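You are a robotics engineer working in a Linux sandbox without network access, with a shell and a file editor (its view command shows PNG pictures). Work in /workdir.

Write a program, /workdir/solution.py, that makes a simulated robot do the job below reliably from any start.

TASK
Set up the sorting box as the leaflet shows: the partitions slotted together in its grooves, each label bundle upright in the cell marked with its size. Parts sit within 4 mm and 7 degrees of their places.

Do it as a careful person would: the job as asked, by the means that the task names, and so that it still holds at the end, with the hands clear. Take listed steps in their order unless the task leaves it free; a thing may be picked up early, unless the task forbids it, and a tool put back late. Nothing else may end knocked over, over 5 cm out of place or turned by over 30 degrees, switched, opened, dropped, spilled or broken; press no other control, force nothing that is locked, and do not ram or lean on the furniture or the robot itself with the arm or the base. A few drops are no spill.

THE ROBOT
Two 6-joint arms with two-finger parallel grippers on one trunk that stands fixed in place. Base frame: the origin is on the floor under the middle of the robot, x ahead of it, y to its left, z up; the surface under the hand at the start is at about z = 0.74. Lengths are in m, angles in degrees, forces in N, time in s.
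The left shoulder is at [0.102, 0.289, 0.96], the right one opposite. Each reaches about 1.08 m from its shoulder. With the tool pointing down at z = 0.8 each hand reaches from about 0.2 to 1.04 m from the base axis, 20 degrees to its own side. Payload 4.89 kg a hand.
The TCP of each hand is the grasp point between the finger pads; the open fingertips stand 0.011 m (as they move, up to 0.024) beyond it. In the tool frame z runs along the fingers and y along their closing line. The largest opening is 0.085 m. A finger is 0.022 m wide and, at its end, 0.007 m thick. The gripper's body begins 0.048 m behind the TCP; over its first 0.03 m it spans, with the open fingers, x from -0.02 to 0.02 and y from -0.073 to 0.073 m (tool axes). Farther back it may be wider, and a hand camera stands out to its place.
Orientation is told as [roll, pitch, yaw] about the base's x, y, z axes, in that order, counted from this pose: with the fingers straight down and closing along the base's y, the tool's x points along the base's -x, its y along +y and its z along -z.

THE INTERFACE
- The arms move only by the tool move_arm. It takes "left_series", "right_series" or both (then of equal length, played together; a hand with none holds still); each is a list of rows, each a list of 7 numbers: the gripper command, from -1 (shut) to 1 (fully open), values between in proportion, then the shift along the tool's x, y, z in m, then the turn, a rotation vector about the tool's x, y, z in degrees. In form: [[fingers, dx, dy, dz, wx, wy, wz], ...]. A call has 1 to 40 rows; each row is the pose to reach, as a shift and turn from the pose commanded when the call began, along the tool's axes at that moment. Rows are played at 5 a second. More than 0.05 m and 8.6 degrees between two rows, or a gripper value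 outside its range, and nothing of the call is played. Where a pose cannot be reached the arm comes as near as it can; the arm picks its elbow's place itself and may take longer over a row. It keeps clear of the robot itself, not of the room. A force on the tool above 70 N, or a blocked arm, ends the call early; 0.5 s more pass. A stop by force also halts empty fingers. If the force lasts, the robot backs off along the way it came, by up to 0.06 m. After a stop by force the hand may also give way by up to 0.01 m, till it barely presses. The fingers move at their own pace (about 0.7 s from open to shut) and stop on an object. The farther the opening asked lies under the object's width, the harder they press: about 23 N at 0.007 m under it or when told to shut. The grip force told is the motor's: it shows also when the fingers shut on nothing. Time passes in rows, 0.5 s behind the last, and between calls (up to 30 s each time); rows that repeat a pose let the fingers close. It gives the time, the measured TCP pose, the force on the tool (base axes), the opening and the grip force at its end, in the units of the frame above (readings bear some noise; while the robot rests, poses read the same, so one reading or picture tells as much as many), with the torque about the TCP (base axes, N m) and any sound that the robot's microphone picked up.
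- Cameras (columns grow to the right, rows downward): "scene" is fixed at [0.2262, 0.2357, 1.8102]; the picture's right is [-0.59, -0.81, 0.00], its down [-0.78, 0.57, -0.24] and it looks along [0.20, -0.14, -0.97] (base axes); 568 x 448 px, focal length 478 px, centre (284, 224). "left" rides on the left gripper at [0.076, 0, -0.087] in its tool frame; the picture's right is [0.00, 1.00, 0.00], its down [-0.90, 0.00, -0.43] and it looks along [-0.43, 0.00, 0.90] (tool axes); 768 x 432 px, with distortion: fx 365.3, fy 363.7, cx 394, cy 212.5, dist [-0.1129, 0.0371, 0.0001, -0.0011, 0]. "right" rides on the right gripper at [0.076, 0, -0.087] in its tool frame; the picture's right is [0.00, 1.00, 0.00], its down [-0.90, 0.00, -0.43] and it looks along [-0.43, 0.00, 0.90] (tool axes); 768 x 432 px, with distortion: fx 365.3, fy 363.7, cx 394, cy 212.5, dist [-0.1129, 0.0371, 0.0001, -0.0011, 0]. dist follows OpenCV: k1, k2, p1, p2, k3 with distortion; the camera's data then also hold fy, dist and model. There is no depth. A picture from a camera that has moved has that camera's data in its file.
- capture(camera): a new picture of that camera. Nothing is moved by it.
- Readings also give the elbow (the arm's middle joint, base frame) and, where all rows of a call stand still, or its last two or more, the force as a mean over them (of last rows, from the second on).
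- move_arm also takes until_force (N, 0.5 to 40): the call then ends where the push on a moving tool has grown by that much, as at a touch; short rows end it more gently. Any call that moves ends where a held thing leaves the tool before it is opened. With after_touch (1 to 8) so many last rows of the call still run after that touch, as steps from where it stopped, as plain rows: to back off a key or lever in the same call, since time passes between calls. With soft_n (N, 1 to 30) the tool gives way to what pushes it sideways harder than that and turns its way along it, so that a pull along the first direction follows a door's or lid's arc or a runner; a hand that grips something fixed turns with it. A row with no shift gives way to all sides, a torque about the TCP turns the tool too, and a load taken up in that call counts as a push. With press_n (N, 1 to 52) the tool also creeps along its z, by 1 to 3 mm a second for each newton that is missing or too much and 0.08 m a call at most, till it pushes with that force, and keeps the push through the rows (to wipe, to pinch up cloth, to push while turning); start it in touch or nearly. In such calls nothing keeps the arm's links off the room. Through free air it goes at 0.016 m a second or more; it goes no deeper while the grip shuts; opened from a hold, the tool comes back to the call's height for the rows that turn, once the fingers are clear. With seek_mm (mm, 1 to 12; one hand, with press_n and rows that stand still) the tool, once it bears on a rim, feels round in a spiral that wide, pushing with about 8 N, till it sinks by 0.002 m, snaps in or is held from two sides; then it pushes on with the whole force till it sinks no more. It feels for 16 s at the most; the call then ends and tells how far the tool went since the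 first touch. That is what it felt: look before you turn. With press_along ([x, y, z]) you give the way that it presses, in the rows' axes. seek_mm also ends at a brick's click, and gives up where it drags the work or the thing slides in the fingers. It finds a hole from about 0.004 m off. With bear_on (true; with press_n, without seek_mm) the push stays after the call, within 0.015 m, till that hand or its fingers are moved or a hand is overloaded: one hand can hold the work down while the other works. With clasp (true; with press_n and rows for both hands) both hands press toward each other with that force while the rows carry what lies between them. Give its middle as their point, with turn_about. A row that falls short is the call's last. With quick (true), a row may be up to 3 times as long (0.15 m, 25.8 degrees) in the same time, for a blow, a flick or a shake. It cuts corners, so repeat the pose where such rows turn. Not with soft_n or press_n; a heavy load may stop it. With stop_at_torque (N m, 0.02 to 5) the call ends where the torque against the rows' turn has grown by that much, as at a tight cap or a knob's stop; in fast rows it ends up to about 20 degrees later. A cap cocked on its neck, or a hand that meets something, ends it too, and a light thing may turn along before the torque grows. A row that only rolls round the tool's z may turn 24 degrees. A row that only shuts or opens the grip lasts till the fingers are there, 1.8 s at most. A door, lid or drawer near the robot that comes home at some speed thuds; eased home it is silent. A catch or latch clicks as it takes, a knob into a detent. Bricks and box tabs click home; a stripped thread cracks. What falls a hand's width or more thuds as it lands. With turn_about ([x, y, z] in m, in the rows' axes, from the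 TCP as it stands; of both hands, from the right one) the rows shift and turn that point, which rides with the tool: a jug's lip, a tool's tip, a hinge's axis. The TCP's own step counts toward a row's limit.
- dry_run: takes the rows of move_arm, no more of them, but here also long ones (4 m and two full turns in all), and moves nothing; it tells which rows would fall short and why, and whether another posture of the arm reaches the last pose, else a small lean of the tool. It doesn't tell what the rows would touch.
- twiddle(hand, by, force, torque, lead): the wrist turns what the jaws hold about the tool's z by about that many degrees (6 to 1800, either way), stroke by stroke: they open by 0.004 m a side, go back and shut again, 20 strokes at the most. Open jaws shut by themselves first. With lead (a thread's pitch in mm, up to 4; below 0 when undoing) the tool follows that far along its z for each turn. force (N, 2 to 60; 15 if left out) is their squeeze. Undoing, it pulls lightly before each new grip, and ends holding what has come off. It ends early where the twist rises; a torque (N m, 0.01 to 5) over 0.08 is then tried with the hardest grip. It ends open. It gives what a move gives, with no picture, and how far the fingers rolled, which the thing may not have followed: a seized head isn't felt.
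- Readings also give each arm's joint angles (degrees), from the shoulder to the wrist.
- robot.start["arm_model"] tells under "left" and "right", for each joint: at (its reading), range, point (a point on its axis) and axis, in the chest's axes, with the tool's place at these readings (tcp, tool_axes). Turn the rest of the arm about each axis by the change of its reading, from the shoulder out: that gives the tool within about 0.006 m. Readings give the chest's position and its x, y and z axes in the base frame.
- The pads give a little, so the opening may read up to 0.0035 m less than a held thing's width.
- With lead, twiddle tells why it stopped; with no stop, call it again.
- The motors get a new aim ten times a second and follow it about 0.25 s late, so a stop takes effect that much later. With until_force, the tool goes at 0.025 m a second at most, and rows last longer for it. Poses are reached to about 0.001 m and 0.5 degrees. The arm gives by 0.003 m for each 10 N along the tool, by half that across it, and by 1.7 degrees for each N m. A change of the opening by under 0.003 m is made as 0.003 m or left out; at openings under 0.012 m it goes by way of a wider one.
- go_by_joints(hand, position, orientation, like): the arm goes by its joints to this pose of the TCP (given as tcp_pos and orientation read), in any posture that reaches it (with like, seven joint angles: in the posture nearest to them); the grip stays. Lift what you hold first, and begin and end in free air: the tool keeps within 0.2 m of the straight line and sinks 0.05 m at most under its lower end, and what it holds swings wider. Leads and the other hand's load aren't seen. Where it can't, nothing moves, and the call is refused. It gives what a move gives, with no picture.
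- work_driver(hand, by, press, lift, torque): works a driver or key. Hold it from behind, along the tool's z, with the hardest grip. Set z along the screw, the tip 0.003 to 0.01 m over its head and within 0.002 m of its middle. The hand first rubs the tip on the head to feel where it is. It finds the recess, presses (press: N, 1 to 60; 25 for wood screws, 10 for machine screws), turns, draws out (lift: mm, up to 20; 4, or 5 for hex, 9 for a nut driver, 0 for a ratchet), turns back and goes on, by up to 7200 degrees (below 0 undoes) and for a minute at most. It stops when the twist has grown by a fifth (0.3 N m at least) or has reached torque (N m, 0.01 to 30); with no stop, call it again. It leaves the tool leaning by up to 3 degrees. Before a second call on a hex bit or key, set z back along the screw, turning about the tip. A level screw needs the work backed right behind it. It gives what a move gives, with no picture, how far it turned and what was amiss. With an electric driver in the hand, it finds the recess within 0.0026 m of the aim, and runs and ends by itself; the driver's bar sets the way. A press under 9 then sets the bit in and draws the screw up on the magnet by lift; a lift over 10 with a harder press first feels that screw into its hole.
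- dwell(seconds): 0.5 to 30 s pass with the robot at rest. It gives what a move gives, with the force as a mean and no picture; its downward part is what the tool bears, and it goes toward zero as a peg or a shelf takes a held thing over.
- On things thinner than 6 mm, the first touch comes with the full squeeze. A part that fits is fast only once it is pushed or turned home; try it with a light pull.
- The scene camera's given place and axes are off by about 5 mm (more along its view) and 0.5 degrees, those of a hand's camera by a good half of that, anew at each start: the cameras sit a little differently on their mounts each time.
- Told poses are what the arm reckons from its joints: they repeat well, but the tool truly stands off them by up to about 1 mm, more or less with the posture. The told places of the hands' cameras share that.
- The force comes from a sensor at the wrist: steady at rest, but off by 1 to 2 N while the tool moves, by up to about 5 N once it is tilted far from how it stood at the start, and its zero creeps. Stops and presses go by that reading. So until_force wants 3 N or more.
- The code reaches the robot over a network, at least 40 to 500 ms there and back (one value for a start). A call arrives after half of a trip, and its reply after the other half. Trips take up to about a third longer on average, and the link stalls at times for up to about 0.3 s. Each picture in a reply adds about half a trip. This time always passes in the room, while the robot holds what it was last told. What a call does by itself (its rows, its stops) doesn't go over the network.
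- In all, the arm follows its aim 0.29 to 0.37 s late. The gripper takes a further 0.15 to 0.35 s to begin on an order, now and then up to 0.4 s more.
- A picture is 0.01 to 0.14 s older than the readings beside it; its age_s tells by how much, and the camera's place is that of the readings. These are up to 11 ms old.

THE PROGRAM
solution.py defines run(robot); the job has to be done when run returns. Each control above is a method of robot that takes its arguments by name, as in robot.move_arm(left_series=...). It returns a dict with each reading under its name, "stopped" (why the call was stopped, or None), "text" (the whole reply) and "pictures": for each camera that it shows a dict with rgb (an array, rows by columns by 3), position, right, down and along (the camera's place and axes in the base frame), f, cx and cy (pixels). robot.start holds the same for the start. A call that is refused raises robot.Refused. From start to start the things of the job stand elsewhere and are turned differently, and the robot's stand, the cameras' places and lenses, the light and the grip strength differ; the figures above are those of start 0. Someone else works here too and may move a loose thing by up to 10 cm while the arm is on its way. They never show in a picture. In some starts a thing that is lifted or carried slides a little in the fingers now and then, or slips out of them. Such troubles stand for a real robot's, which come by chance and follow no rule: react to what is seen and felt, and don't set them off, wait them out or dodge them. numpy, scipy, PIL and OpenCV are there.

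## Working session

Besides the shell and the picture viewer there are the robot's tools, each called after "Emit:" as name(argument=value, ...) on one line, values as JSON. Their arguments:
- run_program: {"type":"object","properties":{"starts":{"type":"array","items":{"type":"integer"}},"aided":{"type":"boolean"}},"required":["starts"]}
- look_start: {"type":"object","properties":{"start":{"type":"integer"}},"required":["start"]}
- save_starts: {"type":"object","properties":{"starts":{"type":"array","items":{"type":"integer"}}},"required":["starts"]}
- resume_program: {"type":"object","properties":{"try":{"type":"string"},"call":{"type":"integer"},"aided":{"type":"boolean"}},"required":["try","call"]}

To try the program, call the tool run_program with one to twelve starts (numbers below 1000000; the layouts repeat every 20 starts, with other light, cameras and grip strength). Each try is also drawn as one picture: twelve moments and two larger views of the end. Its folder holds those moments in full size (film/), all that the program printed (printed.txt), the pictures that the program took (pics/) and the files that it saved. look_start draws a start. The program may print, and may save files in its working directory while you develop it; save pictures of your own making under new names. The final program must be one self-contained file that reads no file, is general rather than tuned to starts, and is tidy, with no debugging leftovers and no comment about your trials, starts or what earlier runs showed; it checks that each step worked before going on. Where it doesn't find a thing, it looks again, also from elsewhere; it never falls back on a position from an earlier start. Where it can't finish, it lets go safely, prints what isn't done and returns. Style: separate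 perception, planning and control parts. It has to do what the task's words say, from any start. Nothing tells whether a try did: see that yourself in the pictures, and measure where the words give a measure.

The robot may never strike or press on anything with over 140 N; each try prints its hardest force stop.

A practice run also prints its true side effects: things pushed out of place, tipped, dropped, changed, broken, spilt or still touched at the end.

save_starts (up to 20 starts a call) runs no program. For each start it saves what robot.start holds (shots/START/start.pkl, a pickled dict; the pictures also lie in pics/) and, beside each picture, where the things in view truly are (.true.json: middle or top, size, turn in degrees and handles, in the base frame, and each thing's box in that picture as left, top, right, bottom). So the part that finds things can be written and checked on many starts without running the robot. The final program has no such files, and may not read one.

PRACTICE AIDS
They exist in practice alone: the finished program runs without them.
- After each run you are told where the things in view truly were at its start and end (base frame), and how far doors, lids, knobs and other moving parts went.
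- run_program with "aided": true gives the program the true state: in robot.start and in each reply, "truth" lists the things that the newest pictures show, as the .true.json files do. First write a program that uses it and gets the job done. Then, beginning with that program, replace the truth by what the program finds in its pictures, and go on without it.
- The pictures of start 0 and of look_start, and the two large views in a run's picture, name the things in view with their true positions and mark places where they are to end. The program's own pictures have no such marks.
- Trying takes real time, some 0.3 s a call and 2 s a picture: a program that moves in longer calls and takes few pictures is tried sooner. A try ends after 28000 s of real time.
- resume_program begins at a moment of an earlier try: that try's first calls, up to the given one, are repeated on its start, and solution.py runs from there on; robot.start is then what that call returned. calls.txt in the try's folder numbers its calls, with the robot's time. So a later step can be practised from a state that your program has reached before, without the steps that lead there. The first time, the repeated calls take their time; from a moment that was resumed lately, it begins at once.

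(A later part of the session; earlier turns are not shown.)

```bash
cd /workdir; ls; ls runs 2>/dev/null | tail -30
```

```text
dev
pics
runs
shots
solution.py
src
start0
tmp
026_start266
026_start268
026_start269
026_start270
026_start271
026_start272
026_start274
026_start279
027_start302
027_start303
027_start304
027_start306
027_start307
027_start309
027_start311
027_start313
027_start315
027_start316
027_start317
027_start318
028_start313
028_start318
028_start320
028_start321
028_start325
028_start328
028_start330
028_start332
028_start334
028_start339
```

```bash
cd /workdir; cat src/50_control.py
```

```text
# ======================================================================================
# Control
# ======================================================================================

class Mishap(Exception):
    """A step has not turned out as planned."""


class Arm:
    """One arm with its gripper and camera; aim is the pose that it was last told to take."""

    def __init__(self, robot, side):
        self.robot, self.side, self.camera = robot, side, Camera()
        self.part, self.grasp, self.has_lost_part = None, None, False
        self.read(robot.start)
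        self.aim, self.grip = self.pose, FULL_OPENING
        self.first_posture = list(robot.start[f"{side}_joint angles"])

    def read(self, reply):
        angles = Rotation.from_euler("xyz", reply[f"{self.side}_orientation"], degrees=True)
        self.pose = pose(reply[f"{self.side}_tcp_pos"], angles.as_matrix() @ TOOL_DOWN)
        self.opening = min(reply[f"{self.side}_opening"], FULL_OPENING)
        if self.part and self.opening < PLATE / 2:
            self.has_lost_part = True

    def catch_up(self):
        """Reads the arm anew: a hard stop of the other one may have moved it."""
        self.read(self.robot.dwell(seconds=0.5))
        if gap(self.aim, self.pose)[0] > 3 * MM:
            self.aim = self.pose

    @property
    def solid(self):
        return self.pose, gripper_blocks(self.opening)

    @property
    def load(self):
        """The held part at its present place."""
        return self.part.at(self.pose @ self.grasp.hold)

    def hold(self, part, grasp=None):
        """Notes what the hand holds from now on."""
        for thing, held in ((self.part, False), (part, True)):
            if thing:
                thing.held = held
        self.part, self.grasp, self.has_lost_part = part, grasp, False

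    # ---- rows

    def path(self, targets, step, degrees):
        """Poses from the aim through the targets, the way round that keeps the wrist in its range."""
        def state(tool):
            lean, yaw = lean_and_yaw(tool)
            unwound = arm_heading(tool, self.side) + wrist_angle(tool, self.side)
            return np.r_[tool[:3, 3], lean, unwound + wrapped(yaw - unwound)]

        states = []
        for start, end in itertools.pairwise(map(state, (self.aim, *targets))):
            shift, lean, yaw = map(np.linalg.norm, np.split(end - start, (3, 6)))
            count = max(shift / step, (lean + yaw) / degrees)
            states += list(np.linspace(start, end, int(np.ceil(count)) + 1)[1:])
        return [pose(s[:3], turn(s[3:6], 1) @ tool_rotation(s[6])) for s in states]

    def series(self, poses):
        """Poses as the rows of a call; their turn goes on smoothly beyond half a circle."""
        twists = [to_twist(inverse(self.aim) @ p) for p in poses]
        for before, twist in itertools.pairwise(twists):
            if np.linalg.norm(twist[3:] - before[3:]) > np.pi:
                twist[3:] -= 2 * np.pi * unit(twist[3:])
        fingers = 2 * float(self.grip) / FULL_OPENING - 1
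        rows = [[fingers, *twist[:3].tolist(), *np.degrees(twist[3:]).tolist()] for twist in twists]
        return {f"{self.side}_series": rows}

    def play(self, poses, **options):
        """Sends poses as rows. Tells whether the hand got to the last one unhindered."""
        for first in range(0, len(poses), 21):
            batch = poses[first:first + 21]
            reply = self.robot.move_arm(**self.series(batch), **options)
            self.read(reply)
            distance, angle = gap(batch[-1], self.pose)
            hindered = reply["stopped"] or distance > 0.02 or angle > 5
            self.aim = self.pose if hindered else batch[-1]
            slipped = "left the tool" in (reply["stopped"] or "")
            if self.part and (slipped or self.has_lost_part):
                self.has_lost_part = True
                raise Mishap(f"the {self.part.name} has slipped out of the fingers")
            if reply["stopped"] and not slipped and "until_force" not in options:
                raise Mishap(f"the {self.side} arm was stopped on its way")
            if hindered:
                return False
        self.aim = self.aim @ from_twist(0.15 * to_twist(inverse(self.aim) @ self.pose))
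        return distance < 3 * MM and angle < 2

    # ---- motions

    def move(self, *targets, step=0.04, degrees=8, **options):
        return self.play(self.path(targets, step, degrees) + [targets[-1]] * 2, **options)

    def feel(self, *targets, step=3 * MM, force=5):
        """Moves slowly and stops at a touch. Tells whether it got there without one."""
        return self.move(*targets, step=step, degrees=1.5, until_force=force)

    def stops_to(self, target, height):
        """Up to the height, across, and down to the target."""
        return [raised(p, max(0, height - p[2, 3])) for p in (self.aim, target)] + [target]

    def travel(self, target, height=0):
        """Goes through free air, and makes up for the drift of a long way. Tells if it got there."""
        arrived = self.move(*self.stops_to(target, height))
        if 2 * MM < gap(self.pose, target)[0] < 0.02:
            self.aim = pose(self.pose[:3, 3], self.aim[:3, :3])
            arrived = self.move(target)
        return arrived

    def unwind(self, target):
        """Goes to a pose by its joints, into the posture that it had at the start."""
        angles = Rotation.from_matrix(target[:3, :3] @ TOOL_DOWN).as_euler("xyz", degrees=True)
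        try:
            self.read(self.robot.go_by_joints(hand=self.side, position=target[:3, 3].tolist(),
                                              orientation=angles.tolist(), like=self.first_posture))
        except self.robot.Refused:
            raise Mishap(f"the {self.side} arm is stuck") from None
        self.aim = self.pose

    def reaches(self, target, height=0):
        """Whether the arm could travel to a pose; nothing moves."""
        poses = self.path(self.stops_to(target, height), 0.1, 30) + [target]
        return "fall short" not in self.robot.dry_run(**self.series(poses))["text"]

    def rise(self, height):
        """Goes straight up to a height, gently at first."""
        for top, step in ((min(height, self.aim[2, 3] + 0.02), 0.005), (height, 0.02)):
            if top > self.aim[2, 3] + 2 * MM:
                self.move(raised(self.aim, top - self.aim[2, 3]), step=step)

        self.grip = min(opening, FULL_OPENING)
        self.play([self.aim] * 5)

    def let_go(self, opening, distance=APPROACH):
        """Opens and draws the fingers back."""
        self.hold(None)
        self.set_grip(opening)
        self.move(backed(self.aim, distance), step=0.01)

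    def close_on(self, place, grasp):
        """Brings the open fingers round a part in this pose and shuts them. Tells if they have it."""
        tool = place @ inverse(grasp.hold)
        touched = not self.feel(backed(tool, -grasp.sink), step=4 * MM)
        if gap(self.pose, tool)[0] < 2.5 * MM + grasp.sink:
            if touched:
                self.move(backed(self.aim, 1.5 * MM))
            self.set_grip(0)
            if max(grasp.width - 5 * MM, PLATE / 2) < self.opening < grasp.width + 4 * MM:
                return True
        self.let_go(grasp.opening)
        return False
```

```bash
cd /workdir; cat src/40_plan.py
```

```text
# ======================================================================================
# Planning
# ======================================================================================

WRIST_LIMIT = 165
PARKING = {"left": pose((0.25, 0.8, 1.2), tool_rotation(60)),
           "right": pose((0.25, -0.8, 1.2), tool_rotation(-60))}
TRAVEL_HEIGHT = 0.14    # of the TCP over the mat: what it holds then clears the filled box
TALLEST = 0.06    # of the things on the mat
MAT_REACH = 0.13    # from the box to the mat's far edge, behind which the leaflet stands
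APPROACH = 35 * MM
HIGHEST_RELEASE = 18 * MM    # over its seat: from there the cell or the grooves guide a part down
AWKWARD = 6    # cost of a grasp from which on it pays to make room first
# The 24 ways to stand squarely: upright ones first, then those with the top to the left or the robot.
ATTITUDES = sorted(Rotation.create_group("O").as_matrix().round(), key=lambda r: -r[:, 2] @ (-1, 2, 9))

# hold is the part's pose in the tool's axes, and width what lies between the pads. The fingers come
# with this opening, and feel by sink beyond their place for what the part lies on.
Grasp = collections.namedtuple("Grasp", "hold width cost sink opening")
# A part is put down in the pose rest; without one it is taken for the box.
Move = collections.namedtuple("Move", "side grasp rest")


def arm_heading(tool, side):
    """The direction in which the arm stretches; its wrist stands off to one side of that."""
    sign = 1 if side == "left" else -1
    reach = backed(tool, 0.242)[:2, 3] - (0.06, sign * 0.42)
    return heading(reach) + sign * np.degrees(np.arcsin(min(1, 0.134 / np.linalg.norm(reach))))


def wrist_angle(tool, side="left"):
    """How far the arm's last joint is turned in this pose."""
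    return heading(np.cross(turn(Z, arm_heading(tool, side)) @ Y, tool[:3, 2]) @ tool[:3, :3])


def is_comfortable(tool, side="left"):
    """Whether the wrist has room and the hand leans, if much, to the robot or sideways."""
    lean = angle_between(tool[:3, 2], -Z)
    return abs(wrist_angle(tool, side)) < WRIST_LIMIT and (lean < 30 or lean < 56 and tool[0, 2] > -0.3)


def attitudes_for(part):
    """How a part may be let go on the mat: a partition not on its end or head, but so that it tips over."""
    fit = [r for r in ATTITUDES if part.is_bundle or r[2, 2] > 0.5 or abs(r[2, 1]) > 0.5]
    unfit = [r for r in ATTITUDES if not any(r is other for other in fit)]
    return fit + [turn(np.cross(r[:, 1], Z), tilt) @ r for r in unfit for tilt in (35, -35)]


def eye_pose(eye, yaw, pitch):
    """The tool pose that puts the hand's camera at the eye."""
    rotation = tool_rotation(yaw, pitch)
    return pose(eye - rotation @ CAMERA_IN_TOOL, rotation)


def survey_poses(centre):
    """Tool poses that show the box and all round it: five wide views, three close ones and a wide one."""
    views = [((0, 0, 0.5), 0, 25), ((0, -0.13, 0.38), 0, 25), ((-0.15, -0.05, 0.33), 0, 0),
             ((0, 0.13, 0.38), 0, 25), ((0, 0.2, 0.33), -90, 0), ((0, 0.076, 0.23), -90, 0),
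             ((-0.076, 0, 0.23), 0, 0), ((0, -0.076, 0.23), 90, 0), ((0, -0.2, 0.33), 90, 0)]
    return [eye_pose(centre + offset, yaw, pitch) for offset, yaw, pitch in views]


def clearance(tool, opening, solids):
    """The least distance of the hand from some solids, as far as it is small."""
    blocks = gripper_blocks(opening)
    tips, room = apply(tool, np.vstack([corners(b) for b in blocks])), 0.03
    for frame, theirs in solids:
        nearest = distance_to(frame, theirs, tips).min()
        if nearest < 0.04:
            room = min(room, nearest, distance_to(tool, blocks, apply(frame, skin(theirs, 5 * MM))).min())
    return room


def lowest_point(tool, opening):
    return min(apply(tool, corners(b))[:, 2].min() for b in gripper_blocks(opening))


def grasps_at(tip, approach, closing, width, cost=0, sink=0):
    """The grasps, with either finger on either side, whose fingertips reach this point."""
    rotations = [np.column_stack([np.cross(line, approach), line, approach]) for line in (closing, -closing)]
    return [Grasp(inverse(pose(tip - approach * fingertip(width), rotation)), width, cost, sink, None)
            for rotation in rotations]


def partition_grasps(part):
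    """From the top by the faces, as for the box: a cross partition by its tab."""
    if part.shape is CROSS:
        return grasps_at(Z * (PLATE_HEIGHT + 1 * MM), -Z, Y, PLATE)
    return [grasp for x in (0, -12, 12, -36, 36, -48, 48)
            for grasp in grasps_at(X * x * MM + Z * (PLATE_HEIGHT - 14 * MM), -Z, Y, PLATE, abs(x) / 10)]


def pinches(points, axis, closing, approach):
    """Grasps of a plate across one of its axes, all along it and at several depths.

    The fingers may close a little askew to that axis. Shallow grasps feel for what lies beneath.
    """
    across, grasps = np.cross(closing, approach), []
    along = points @ across
    for offset in np.linspace(along.min() + 4 * MM, along.max() - 4 * MM, int(np.ptp(along) / (7 * MM)) + 1):
        between = points[np.abs(along - offset) < 10 * MM]
        levels = between @ axis
        sides = [between[np.abs(levels - level) < 0.5 * MM] for level in (levels.min(), levels.max())]
        firsts = np.array([side[(side @ approach).argmin()] for side in sides])
        if np.ptp(levels) < np.ptp(points @ axis) * 0.75:
            continue
        for depth, cost in ((12, 0), (7, 1), (4, 2.5), (1.8, 3.5))[:2 if axis[1] else 4]:
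            reach = (firsts @ approach).max() + depth * MM
            held = [side[side @ approach < reach] for side in sides]
            middle = np.mean([side.mean(0) for side in held], axis=0)
            cost += np.linalg.norm(middle - points.mean(0)) / 0.04 + abs(middle @ across - offset) / 0.01
            tip = across * offset + approach * reach + closing * (middle @ closing)
            grasps += grasps_at(tip, approach, closing, np.ptp(levels), cost, 4 * MM * (depth < 5))
    return grasps


def fallen_partition_grasps(part):
    """Grasps from about above for a partition that lies anyhow: by its faces, its edges or its ends."""
    down, grasps = -part.pose[2, :3], []
    for axis in (Y, Z, X) if part.shape is CROSS else (Y, Z):
        slope = 90 - angle_between(axis, down)
        for askew in (0, np.clip(slope, -20, 20))[:1 + (abs(slope) > 4)]:
            closing = turn(unit(np.cross(down, axis)), askew) @ axis
            steepest = unit(down - closing * (down @ closing))
            for lean in (0, 18, -18, 36, -36):
                approach = turn(closing, lean) @ steepest
                slant = angle_between(approach, down)
                if slant < 55:
                    grasps += [grasp._replace(cost=grasp.cost + abs(askew) / 10 + slant / 25)
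                               for grasp in pinches(part.shape.skin, axis, closing, approach)]
    return grasps


def squared(grasp):
    """The grasp once the fingers have shut: they turn a plate square to themselves by its faces."""
    if grasp.width > 2 * PLATE:
        return grasp
    normal = grasp.hold[:3, 1] * np.sign(grasp.hold[1, 1])
    pivot = pose(Z * (fingertip(PLATE) - 6 * MM))
    swing = pose(rotation=turn(unit(np.cross(normal, Y)), angle_between(normal, Y)))
    return grasp._replace(hold=pivot @ swing @ inverse(pivot) @ grasp.hold)


def bundle_grasps(bundle, lean):
    """From the side that is up, or leaning from there by an angle about the fingers' line."""
    down = -bundle.pose[2, :3]
    vertical = np.abs(down).argmax()
    straight = np.eye(3)[vertical] * np.sign(down[vertical])
    depths = ((13 if vertical == 2 and not lean else 16, 0), (8, 6))
    grasps = []
    for axis, way, slide, (depth, cost) in itertools.product(
            {0, 1, 2} - {vertical}, {lean, -lean}, (0, -7, 7, -14, 14), depths):
        closing = np.eye(3)[axis]
        approach, across = turn(closing, way) @ straight, np.cross(closing, straight)
        if abs(slide) * MM < np.abs(across) @ BUNDLE_HALF - 6 * MM:
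            surface = (BUNDLE_HALF / (np.abs(approach) + 1e-9)).min()
            tip = approach * (depth * MM - surface) + across * slide * MM
            cost += 2 * (axis != 1) + abs(slide) / 4
            grasps += grasps_at(tip, approach, closing, 2 * BUNDLE_HALF[axis], cost)
    return grasps


class Planner:
    """Chooses how one hand moves parts. reaches tells whether its arm can take a tool pose."""

    def __init__(self, scene, side, reaches, failed):
        self.scene, self.side, self.reaches, self.failed = scene, side, reaches, failed

    def room_at(self):
        return self.scene.bare_mat()

    def fit(self, part, grasp):
        """The grasp with the opening that suits the room round the part and its full cost, if any."""
        scene, tool = self.scene, part.pose @ inverse(grasp.hold)
        floor = min(scene.level, apply(part.pose, part.shape.corners)[:, 2].min())
        solids, fits = [other.solid for other in scene.others(part)], []
        if (not is_comfortable(tool, self.side) or lowest_point(tool, grasp.width) < floor - grasp.sink / 8
                or clearance(tool, grasp.width, solids) < 0.3 * MM):
            return None
        overhang = max(0, apply(tool, CAMERA_IN_TOOL)[0] - scene.box.middle[0] - MAT_REACH)
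        cost = grasp.cost + 30 * overhang + (wrist_angle(tool, self.side) / 110) ** 4
        cost += 8 * sum(np.less(gap(grasp.hold, hold), (6 * MM, 10)).all() for hold in self.failed[part.name])
        for margin, narrow in ((10, 0), (7, 1), (5, 2.5), (3, 5)):
            opening = min(grasp.width + 2 * margin * MM, FULL_OPENING)
            way = [backed(tool, back) for back in (0, APPROACH / 2, APPROACH)]
            room = min(clearance(place, opening, solids) for place in way)
            fingers = apply(tool, skin(gripper_blocks(opening + 4 * MM)[:2], 12 * MM))
            risk = max(0, 5 - room / MM) + 0.3 * scene.unknown(fingers).sum()
            if room > 0.8 * MM and min(clearance(place, opening, [part.solid]) for place in way) > 1.5 * MM:
                fits.append(grasp._replace(opening=opening, cost=cost + narrow + risk))
            if risk < 1:
                break
        return min(fits, key=lambda fit: fit.cost, default=None)

    def grasps(self, part, candidates):
        """Those of the grasps that the hand has room for and can reach, the best first."""
        fits = filter(None, (self.fit(part, grasp) for grasp in sorted(candidates, key=lambda g: g.cost)))
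        fits = sorted(itertools.islice(fits, 80), key=lambda fit: fit.cost)
        return (grasp for grasp in fits[:16] if self.reaches(part.pose @ inverse(grasp.hold)))

    def rests(self, part, grasp, attitudes):
        """Poses on the bare mat in which the hand can let go of the part, the roomiest first."""
        scene, solids = self.scene, [other.solid for other in self.scene.others(part)]
        places = grid(scene.work_area, 0.02).reshape(-1, 2)
        places = places[self.room_at(places) > 0.025]
        attitudes = [r for r in attitudes if angle_between(r @ grasp.hold[2, :3], -Z) < 55]
        poses = settled_poses(part.shape, attitudes, places, lambda _: scene.level)
        outlines = part.shape.skin[::7] @ poses[:, :3, :3].transpose(0, 2, 1) + poses[:, None, :3, 3]
        room = np.min([self.room_at(outlines) + 0.01, *(distance_to(*s, outlines) for s in solids)], (0, 2))
        rank = np.repeat(np.arange(len(attitudes)), len(places))
        remoteness = np.linalg.norm(poses[:, :2, 3] - (0.45, 0.29), axis=1)
        for k in np.argsort(2 * MM * rank + 0.02 * remoteness - np.minimum(room, 0.05))[:120]:
            tool = poses[k] @ inverse(grasp.hold)
            if (room[k] > 0.015 and is_comfortable(tool, self.side)
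                    and lowest_point(tool, grasp.width) > scene.level - grasp.sink
                    and clearance(tool, grasp.opening, solids) > 5 * MM and self.reaches(tool)):
                yield poses[k]

    def turning_grasps(self, bundle):
        """Grasps that lean so that a quarter turn brings the bundle's top further up."""
        if self.room_at(bundle.middle) < 0.025:
            return []
        upside_down = bundle.pose[2, 2] < -0.5
        leaning = [grasp for grasp in bundle_grasps(bundle, 45) if upside_down or grasp.hold[2, 2] < -0.5]
        return self.grasps(bundle, leaning)

    def is_easy_to_turn(self, bundle):
        return any(grasp.cost < 0.75 * AWKWARD for grasp in itertools.islice(self.turning_grasps(bundle), 1))

    def shift(self, part, grasps, attitudes):
        """A move to a free place; a bundle is to be upright there, or fit to be turned further."""
        for grasp in itertools.islice(grasps, 4):
            for rest in itertools.islice(self.rests(part, squared(grasp), attitudes), 30):
                if not part.is_bundle or rest[2, 2] > 0.5 or self.is_easy_to_turn(part.at(rest)):
                    return Move(self.side, grasp, rest)
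        return None

    def move_aside(self, part):
        """A move to a free place; the hand leans if it cannot get at a bundle otherwise."""
        choices = ([bundle_grasps(part, lean) for lean in (0, 25)] if part.is_bundle
                   else [fallen_partition_grasps(part)])
        moves = (self.shift(part, self.grasps(part, choice), attitudes_for(part)) for choice in choices)
        return next(filter(None, moves), None)

    def move_partition(self, part):
        """The left hand takes it for the box; the right one takes it to hand it over."""
        if self.side == "left":
            grasps = self.grasps(part, partition_grasps(part))
        else:
            free = [grasp for grasp in fallen_partition_grasps(part) if leaves_top_free(part, grasp)]
            grasps = (grasp for grasp in self.grasps(part, free) if handover(part, squared(grasp))[1])
        return next((Move(self.side, grasp, None) for grasp in grasps), None)

    def move(self, part):
        """The next move that brings a part nearer to its seat, if this hand can make one."""
        if not part.is_bundle:
            return self.move_partition(part)
        if self.side == "right":
            return self.move_aside(part)
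        if part.pose[2, 2] > 0.7:
            grasp = next(self.grasps(part, bundle_grasps(part, 0)), None)
            return Move(self.side, grasp, None) if grasp else self.move_aside(part)
        higher = [r for r in ATTITUDES if r[2, 2] > part.pose[2, 2] + 0.5]
        return self.shift(part, self.turning_grasps(part), higher) or self.move_aside(part)


def leaves_top_free(part, grasp):
    """Whether the hand comes about square to the side from which the other one takes a partition."""
    tool = inverse(grasp.hold)
    top = apply(inverse(partition_grasps(part)[0].hold), Z * fingertip(PLATE))
    on_top = distance_to(tool, gripper_blocks(grasp.width), top) < 12 * MM
    return -0.6 < tool[2, 2] < 0.35 and not (on_top and part.shape is CROSS)


def obstacles(scene, part):
    """The loose bundles that may stand in the way of taking a part, the nearest first."""
    def distance(other):
        return distance_to(*part.solid, apply(other.pose, other.shape.skin)).min()

    loose = [other for other in scene.others(part) if other.is_bundle and not scene.is_seated(other)]
    return sorted((other for other in loose if distance(other) < 0.05), key=distance)


def strays(scene, part):
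    """The other parts that lie astray in the box, the topmost first."""
    astray = [other for other in scene.others(part) if other in scene.parts and scene.is_astray(other)]
    return sorted(astray, key=lambda other: -other.middle[2])


def handover(part, grasp):
    """Where the right hand holds out a partition, and the left hand's grasp, if there is room for one.

    Each hand comes from its own side, and both lean alike.
    """
    across, down = unit(grasp.hold[2, :3] + Z), unit(grasp.hold[2, :3] - Z)
    options = []
    for taking in partition_grasps(part):
        rotation = np.array([np.cross(down, across), across, -down])
        place = pose((0.45, 0, 1.0) - rotation @ part.shape.middle, rotation)
        left, right = place @ inverse(taking.hold), place @ inverse(grasp.hold)
        taking = taking._replace(opening=PLATE + 20 * MM)
        room = clearance(left, taking.opening, [(right, gripper_blocks(grasp.width + 10 * MM))])
        if room > 3 * MM and is_comfortable(left) and is_comfortable(right, "right"):
            cost = taking.cost + max(0, 14 - room / MM) + abs(wrist_angle(left)) / 150
            options.append((cost, place, taking))
    return min(options, key=lambda option: option[0])[1:] if options else (None, None)


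def choose_seat(scene, part, hold):
    """The part's seat or its half turn: a bundle is to read like its mark, if the wrist allows."""
    def wrist(seat):
        return abs(wrist_angle(scene.box.pose @ seat @ inverse(hold)))

    if part.is_bundle and wrist(part.seat) < WRIST_LIMIT:
        return part.seat
    return min(part.seat, half_turned(part.seat), key=wrist)


def entry_stages(part, failures=0):
    """The way from hovering to a little below the rim, as runs of poses in the seat's axes.

    A partition is hardly shorter than its grooves allow. So one end dips in first and is pushed
    against the back of its groove, and then the other end is lowered. The push is the longer, the
    more doubt there is about where that end is.
    """
    rim = RIM - FLOOR
    if part.is_bundle:
        return [[pose(Z * height) for height in stage] for stage in ([54 * MM], [52 * MM, rim - 6 * MM])]
    half = part.shape.corners[:, 0].max()
    doubt = 0.8 * (part.shape is LONG) + 0.6 * failures
    dip, push = -0.5 - doubt / 2, 0.8 + doubt

    def placed(along, height, slant):
        corner = (half + along * MM, 0, rim + height * MM)
        return pose(corner, turn(Y, np.degrees(slant * MM / half / 2))) @ pose(-X * half)

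    return [[placed(dip, 10, 8)], [placed(dip, 8, 8), placed(dip, -4.5, 8), placed(push, -4.5, 8)],
            [placed(-0.2, -4.5, 8), placed(0, -7, 0)]]


def is_caught(part, actual, planned):
    """Whether a lower corner of a part has stayed higher than planned, or has gone astray."""
    errors = apply(actual, part.shape.feet) - apply(planned, part.shape.feet)
    aside = errors[:, :2] if part.is_bundle else errors[:, 1]    # lengthwise, the groove leads a partition
    return errors[:, 2].max() > 3.3 * MM or np.abs(aside).max() > 3 * MM


def unjammed(scene, part):
    """The straight pose of a part that is stuck on the way down to its seat; None for any other part."""
    seat = scene.seat_of(part)
    errors = apply(part.pose, part.shape.feet) - apply(seat, part.shape.feet)
    inside = np.linalg.norm(errors[:, :2].mean(0)) < 8 * MM and errors[:, 2].min() < RIM - FLOOR - 2 * MM
    return raised(seat, errors[:, 2].max()) if inside and gap(seat, part.pose)[1] < 30 else None


def release_height(scene, part, tool, openings):
    """How far over the tool pose for its seat a part is let go, so that the fingers touch nothing."""
    solids = [other.solid for other in scene.others(part)]
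    return next((height for height in np.arange(0, HIGHEST_RELEASE, 0.5 * MM)
                 if all(clearance(raised(tool, height), opening, solids) > 0.9 * MM for opening in openings)),
                HIGHEST_RELEASE)
```

```bash
cd /workdir; cat src/60_job.py
```

```text
# ======================================================================================
# The job
# ======================================================================================

STEPS = 24    # that one part may take


class Job:
    """The left arm puts the parts in while the right one watches; that one also helps to fetch them."""

    def __init__(self, robot):
        self.scene = Scene()
        self.arms = self.arm, self.helper = Arm(robot, "left"), Arm(robot, "right")
        self.lookout = Lookout(robot, self.scene, self.arm, self.helper)
        self.failed = collections.defaultdict(list)    # the holds that came to nothing, by part
        self.cleared = set()    # parts, each with another one that was moved out of its way
        self.steps = collections.Counter()    # taken so far, by part
        self.entries = 0    # tries to put the held part in

    def make_way_for(self, arm):
        self.lookout.park(self.helper if arm is self.arm else self.arm)

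    def planner(self, arm):
        self.make_way_for(arm)
        reaches = functools.partial(arm.reaches, height=self.lookout.travel_height(arm))
        return Planner(self.scene, arm.side, reaches, self.failed)

    def rise(self, arm):
        arm.rise(self.lookout.travel_height(arm))

    # ---- handling

    def pick(self, arm, part, grasp):
        """Takes a part and lifts it."""
        tool = backed(part.pose @ inverse(grasp.hold), APPROACH)
        arm.grip = grasp.opening
        above = raised(tool, max(0, self.scene.level + TALLEST - lowest_point(tool, grasp.opening)))
        arrived = arm.travel(above, self.lookout.travel_height(arm))
        if arrived and above[2, 3] > tool[2, 3]:
            arrived = arm.feel(tool)
        if not (arrived and arm.close_on(part.pose, grasp)):
            self.failed[part.name].append(grasp.hold)
            raise Mishap(f"the fingers have missed the {part.name}")
        arm.hold(part, squared(grasp))
        straight = unjammed(self.scene, part)
        if straight is not None:    # wedged, it would lift the box along
            arm.feel(straight @ inverse(arm.grasp.hold))
        self.rise(arm)

    def set_down(self, arm, rest, anyway=False):
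        """Puts the held part down in a pose on the mat, or anyway on whatever it meets there."""
        part, tool = arm.part, rest @ inverse(arm.grasp.hold)
        self.lookout.send(arm, raised(tool, self.lookout.travel_height(arm) - tool[2, 3]))
        if arm.feel(raised(tool, 0.012), step=5 * MM, force=4) or gap(arm.pose, tool)[0] < 0.015:
            arm.feel(raised(tool, -8 * MM), step=2 * MM, force=4)
        elif not anyway:
            raise Mishap(f"something is in the way of the {part.name}")
        part.pose = rest
        arm.let_go(arm.grasp.opening)
        self.rise(arm)

    def put_aside(self, arm):
        """Puts the held part down wherever there is room."""
        rest = next(self.planner(arm).rests(arm.part, arm.grasp, attitudes_for(arm.part)), None)
        if rest is None:
            raise Mishap(f"there is no room to put the {arm.part.name} down")
        self.set_down(arm, rest, anyway=True)

    def offer(self):
        """Holds out the right hand's partition. Gives the grasp with which the left hand can take it."""
        helper = self.helper
        for _ in range(3):
            place, grasp = handover(helper.part, helper.grasp)
            if grasp is None:
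                break
            self.make_way_for(helper)
            self.lookout.send(helper, place @ inverse(helper.grasp.hold))
            self.lookout.measure_offer(grasp)
            room = clearance(helper.load.pose @ inverse(grasp.hold), grasp.opening, [helper.solid])
            if gap(place, helper.load.pose)[1] < 12 and room > 2 * MM:
                return grasp
        raise Mishap(f"there is no room for both hands on the {helper.part.name}")

    def hand_over(self):
        """Passes a partition from the right hand to the left one."""
        arm, helper, part = self.arm, self.helper, self.helper.part
        grasp = self.offer()
        arm.grip, place = grasp.opening, helper.load.pose
        if not (arm.move(backed(place @ inverse(grasp.hold), APPROACH)) and arm.close_on(place, grasp)):
            raise Mishap(f"the left hand has missed the {part.name}")
        opening = helper.grasp.width + 10 * MM
        helper.hold(None)
        arm.hold(part, grasp)
        helper.let_go(opening, 0.12)

    def tool_for(self, place):
        """The left hand's pose that puts its part at a place in the box's axes."""
        return self.scene.box.pose @ place @ inverse(self.arm.grasp.hold)

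    def enter(self, seat, stages):
        """Lowers the left hand's part into its seat, looking after each stage. Tells if it went in."""
        arm, scene, part = self.arm, self.scene, self.arm.part
        for number, stage in enumerate(stages):
            arrived = arm.feel(*(self.tool_for(seat @ step) for step in stage), step=2 * MM)
            self.lookout.measure_load()
            actual = inverse(scene.box.pose @ seat) @ arm.load.pose
            if not arrived or is_caught(part, actual, stage[-1]):
                return False
            if number and not part.is_bundle:
                seat = seat @ pose(X * actual[0, 3])    # lengthwise, the groove now knows best
        opening, home = arm.grasp.width + 10 * MM, self.tool_for(seat)
        height = release_height(scene, part, home, (arm.grasp.width, opening))
        arm.feel(raised(home, height or -1 * MM), force=8)
        rest = arm.pose[2, 3] - home[2, 3]
        if rest > height + 2.5 * MM:
            if not part.is_bundle or rest > HIGHEST_RELEASE:
                return False
            arm.move(raised(arm.aim, 2 * MM))    # the fingers have met something
        part.pose = scene.box.pose @ seat
        arm.let_go(opening)
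        return True

    def insert(self):
        """Carries the left hand's part to the box, puts it in and takes the hand away."""
        arm, part = self.arm, self.arm.part
        seat = choose_seat(self.scene, part, arm.grasp.hold)
        hover = seat @ entry_stages(part)[0][0]
        self.make_way_for(arm)
        self.lookout.send(arm, raised(self.tool_for(hover), 0.012))
        self.lookout.bring_helper()
        for failures in range(6):
            if self.enter(seat, entry_stages(part, failures)):
                self.rise(arm)
                return
            arm.rise(self.tool_for(hover)[2, 3])
        raise Mishap(f"the {part.name} does not go in")

    # ---- steps

    def find_move(self, part, choose):
        """The move that is chosen for a part by the first arm that has one."""
        return next(filter(None, (choose(self.planner(arm), part) for arm in self.arms)), None)

    def make_move(self, part, move):
        arm = self.arm if move.side == "left" else self.helper
        from_box = self.scene.is_astray(part)
        self.make_way_for(arm)
        self.pick(arm, part, move.grasp)
        if move.rest is not None:
            self.set_down(arm, move.rest)
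        elif arm is self.helper:
            self.hand_over()
        if from_box:    # it may have pulled others out of their seats
            self.lookout.inspect()

    def clear_away(self, part, others):
        """Moves one of some other parts out of a part's way. Tells if there was one to move."""
        for other in others:
            if (part, other) not in self.cleared and self.lookout.look_at(other):
                move = not self.scene.is_seated(other) and self.find_move(other, Planner.move_aside)
                if move:
                    self.make_move(other, move)
                    self.cleared.add((part, other))
                    return True
        return False

    def fetch(self, part):
        """Does the next thing that it takes to get a part into the left hand, fit for the box."""
        scene = self.scene
        if not (self.lookout.look_at(part) or self.lookout.search_for(part)):
            self.steps[part] = STEPS
        elif not (scene.is_seated(part) or self.clear_away(part, strays(scene, part))):
            move = self.find_move(part, Planner.move) or self.find_move(part, Planner.move_aside)
            if move and move.grasp.cost < AWKWARD or not self.clear_away(part, obstacles(scene, part)):
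                if not move:
                    scene.swap_for_twin(part)
                    raise Mishap(f"there is no room to take the {part.name}")
                self.make_move(part, move)

    def check(self, part):
        """Finds out where a part is that was let go of or has fallen."""
        if not self.lookout.look_round(part):
            self.lookout.search_for(part)

    def recover(self):
        """Gets the hands clear after a mishap, and finds what has fallen or moved."""
        for arm in self.arms:
            arm.catch_up()
        fallen = [arm.part for arm in self.arms if arm.has_lost_part]
        for arm in self.arms:
            if arm.has_lost_part:
                self.scene.note_fall(arm.part, arm.load.pose)
                arm.hold(None)
            self.rise(arm)
        if self.helper.part:
            self.put_aside(self.helper)
        for part in fallen:
            self.check(part)
        if not fallen:
            self.lookout.survey()

    def advance(self, part):
        """Takes the next step that brings a part to its seat."""
        arm = self.arm
        from_above = arm.part is part and arm.grasp.hold[2, 2] < -0.85
        if from_above and self.entries < 2:
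            self.entries += 1
            self.insert()
            if not self.scene.track(self.lookout.view_box(), part):
                self.check(part)
        elif arm.part:
            self.put_aside(arm)
        else:
            self.entries = 0
            self.fetch(part)

    def attempt(self, step):
        """Takes a step and gives what it tells, or None after getting over a mishap in it."""
        for action in (step, *[self.recover] * 6):
            try:
                return action()
            except Mishap as mishap:
                print(f"Trying again: {mishap}.")
        raise GiveUp("one mishap follows another")

    def due(self):
        """The first part of the leaflet that is not in its seat; a stubborn bundle is left for later."""
        for part in itertools.filterfalse(self.scene.is_seated, self.scene.parts):
            if self.steps[part] < STEPS:
                return part
            if not part.is_bundle:
                raise GiveUp(f"the {part.name} could not be put in")
        return None

    def do(self):
        if not any(self.attempt(self.lookout.get_ready) for _ in range(3)):
            raise GiveUp("the box is not seen well enough")
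        for _ in range(3):
            self.steps.clear()
            for part in iter(self.due, None):
                self.steps[part] += 1
                self.attempt(functools.partial(self.advance, part))
            if self.attempt(self.lookout.inspect):
                return
        raise GiveUp("not all parts are in their seats")

    def finish(self):
        """Puts down what the hands still hold and takes them away from the work."""
        for arm in self.arms:
            with contextlib.suppress(Mishap):
                if arm.part:
                    self.rise(arm)
                    self.put_aside(arm)
            with contextlib.suppress(Mishap):
                if arm.part:
                    arm.feel(raised(arm.aim, self.scene.level - arm.aim[2, 3]))
            with contextlib.suppress(Mishap):
                if arm.part:
                    arm.let_go(arm.grasp.opening)
                self.lookout.park(arm)


def run(robot):
    job = Job(robot)
    try:
        job.do()
    except (GiveUp, robot.Refused) as reason:
        print(f"Giving up: {reason}.")
    job.finish()
    missing = [part.name for part in job.scene.parts if not job.scene.is_seated(part)]
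    print("Not in place: " + ", ".join(missing) if missing else "All parts are in their places.")
```

```bash
cd /workdir; ls runs/028_start325 | head -60; cat dev/lg.sh; dev/lg.sh runs/028_start325 100 330 | cut -c1-220 | head -120
```

```text
calls.txt
caps.pkl
dbg_001_stock.jpg
dbg_002_track.jpg
dbg_003_fallen.jpg
dbg_004_track.jpg
dbg_005_stock.jpg
dbg_006_track.jpg
dbg_007_stock.jpg
dbg_008_track.jpg
dbg_009_stock.jpg
dbg_010_track.jpg
dbg_011_stock.jpg
dbg_012_track.jpg
dbg_013_stock.jpg
dbg_014_track.jpg
dbg_015_stock.jpg
dbg_016_track.jpg
dbg_017_stock.jpg
dbg_018_track.jpg
dbg_019_fallen.jpg
dbg_020_track.jpg
dbg_021_held.jpg
dbg_022_held.jpg
dbg_023_held.jpg
dbg_024_track.jpg
dbg_025_track.jpg
dbg_026_track.jpg
dbg_027_track.jpg
dbg_028_held.jpg
dbg_029_held.jpg
dbg_030_held.jpg
dbg_031_track.jpg
dbg_032_track.jpg
dbg_033_fallen.jpg
dbg_034_held.jpg
dbg_035_held.jpg
dbg_036_held.jpg
dbg_037_track.jpg
dbg_038_track.jpg
dbg_039_held.jpg
dbg_040_held.jpg
dbg_041_track.jpg
dbg_042_track.jpg
dbg_043_held.jpg
dbg_044_held.jpg
dbg_045_track.jpg
dbg_046_track.jpg
dbg_047_track.jpg
dbg_048_held.jpg
dbg_049_held.jpg
dbg_050_track.jpg
dbg_051_track.jpg
dbg_052_held.jpg
dbg_053_held.jpg
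dbg_054_track.jpg
dbg_055_track.jpg
dbg_056_held.jpg
dbg_057_held.jpg
dbg_058_track.jpg
#!/bin/bash
# condensed log: lg.sh dir [from_time] [to_time]   (env P = pattern, W = width)
awk -v a=${2:-0} -v b=${3:-99999} '$1>=a && $1<=b' $1/log.txt | grep -E "${P:-stopped|search|held vs|track|plan|release|MISHAP|> |calib|sound|stock|dry|reach}" | sed -E 's/ +/ /g; s/\[ /[/g; s/ \]/]/g; s/ partition//; s/bundle //; s/stopped in row ([0-9]+) \([a-z ]+\): the /STOP\1 /' | uniq | cut -c1-${W:-160}
 104.5 track long True seated False [162.8 -74.7 -12.2] [0. 0.1 -0.1] dbg2
 104.5 plan left long ('grasp', '[0. 0. 44.4] [180. 0. 0.]', 3, 23, 'cost 3.7', False)
 104.5 > pick left long
 120.2 #43 l rows 7 at [555.2 269.3 903.5] off [0. -0.6 1.3] [-0. 0. -0.2] op 0.0 F [-0.1 0.2 -0.3] j7 -88 STOP6 held thing left the tool; the comman
 120.2 MISHAP the long has slipped out of the fingers
 120.2 > recover
 122.8 > look_round long
 143.3 search_fallen long q1.07 [554.2 269.7 762.8] [83.4 -83.2 -59.2] dbg3
 143.3 > fetch long
 143.3 > look_at long
 165.3 track long True seated False [-163.9 73.3 0.8] [109.1 -0.3 0.3] dbg4
 165.3 plan left long None
 171.5 plan right long ('grasp', '[62.1 -17. 22.9] [-90. 0.1 0.1]', 34, 54, 'cost 5.9', False)
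 171.5 > pick right long
 193.1 #67 r rows 12 feel at [530.9 332.2 778.5] off [-0.1 -0.2 -3.7] [-0.2 0. 0.1] op 54.4 F [0.2 0.2 2.] j7 -38 STOP11 force on the tool changed by as mu
 202.6 MISHAP the fingers have missed the long
 202.6 > recover
 209.6 > survey
 245.9 stock dbg5 missing []
 245.9 > fetch long
 245.9 > look_at long
 264.7 track long True seated False [-163.1 71.6 0.1] [107.7 -0.2 0.3] dbg6
 264.7 plan left long None
 272.0 plan right long ('grasp', '[69. -17. 22.9] [-90. 0.1 0.1]', 34, 54, 'cost 6.0', False)
 272.0 > pick right long
 294.5 #103 r rows 12 feel at [530.9 338.9 777.7] off [-0. -1.2 -2.7] [-0.3 -0. -0.] op 54.0 F [-0.1 0.8 1.9] j7 -38 STOP12 force on the tool changed by as mu
 305.1 MISHAP the fingers have missed the long
 305.1 > recover
 312.1 > survey
```

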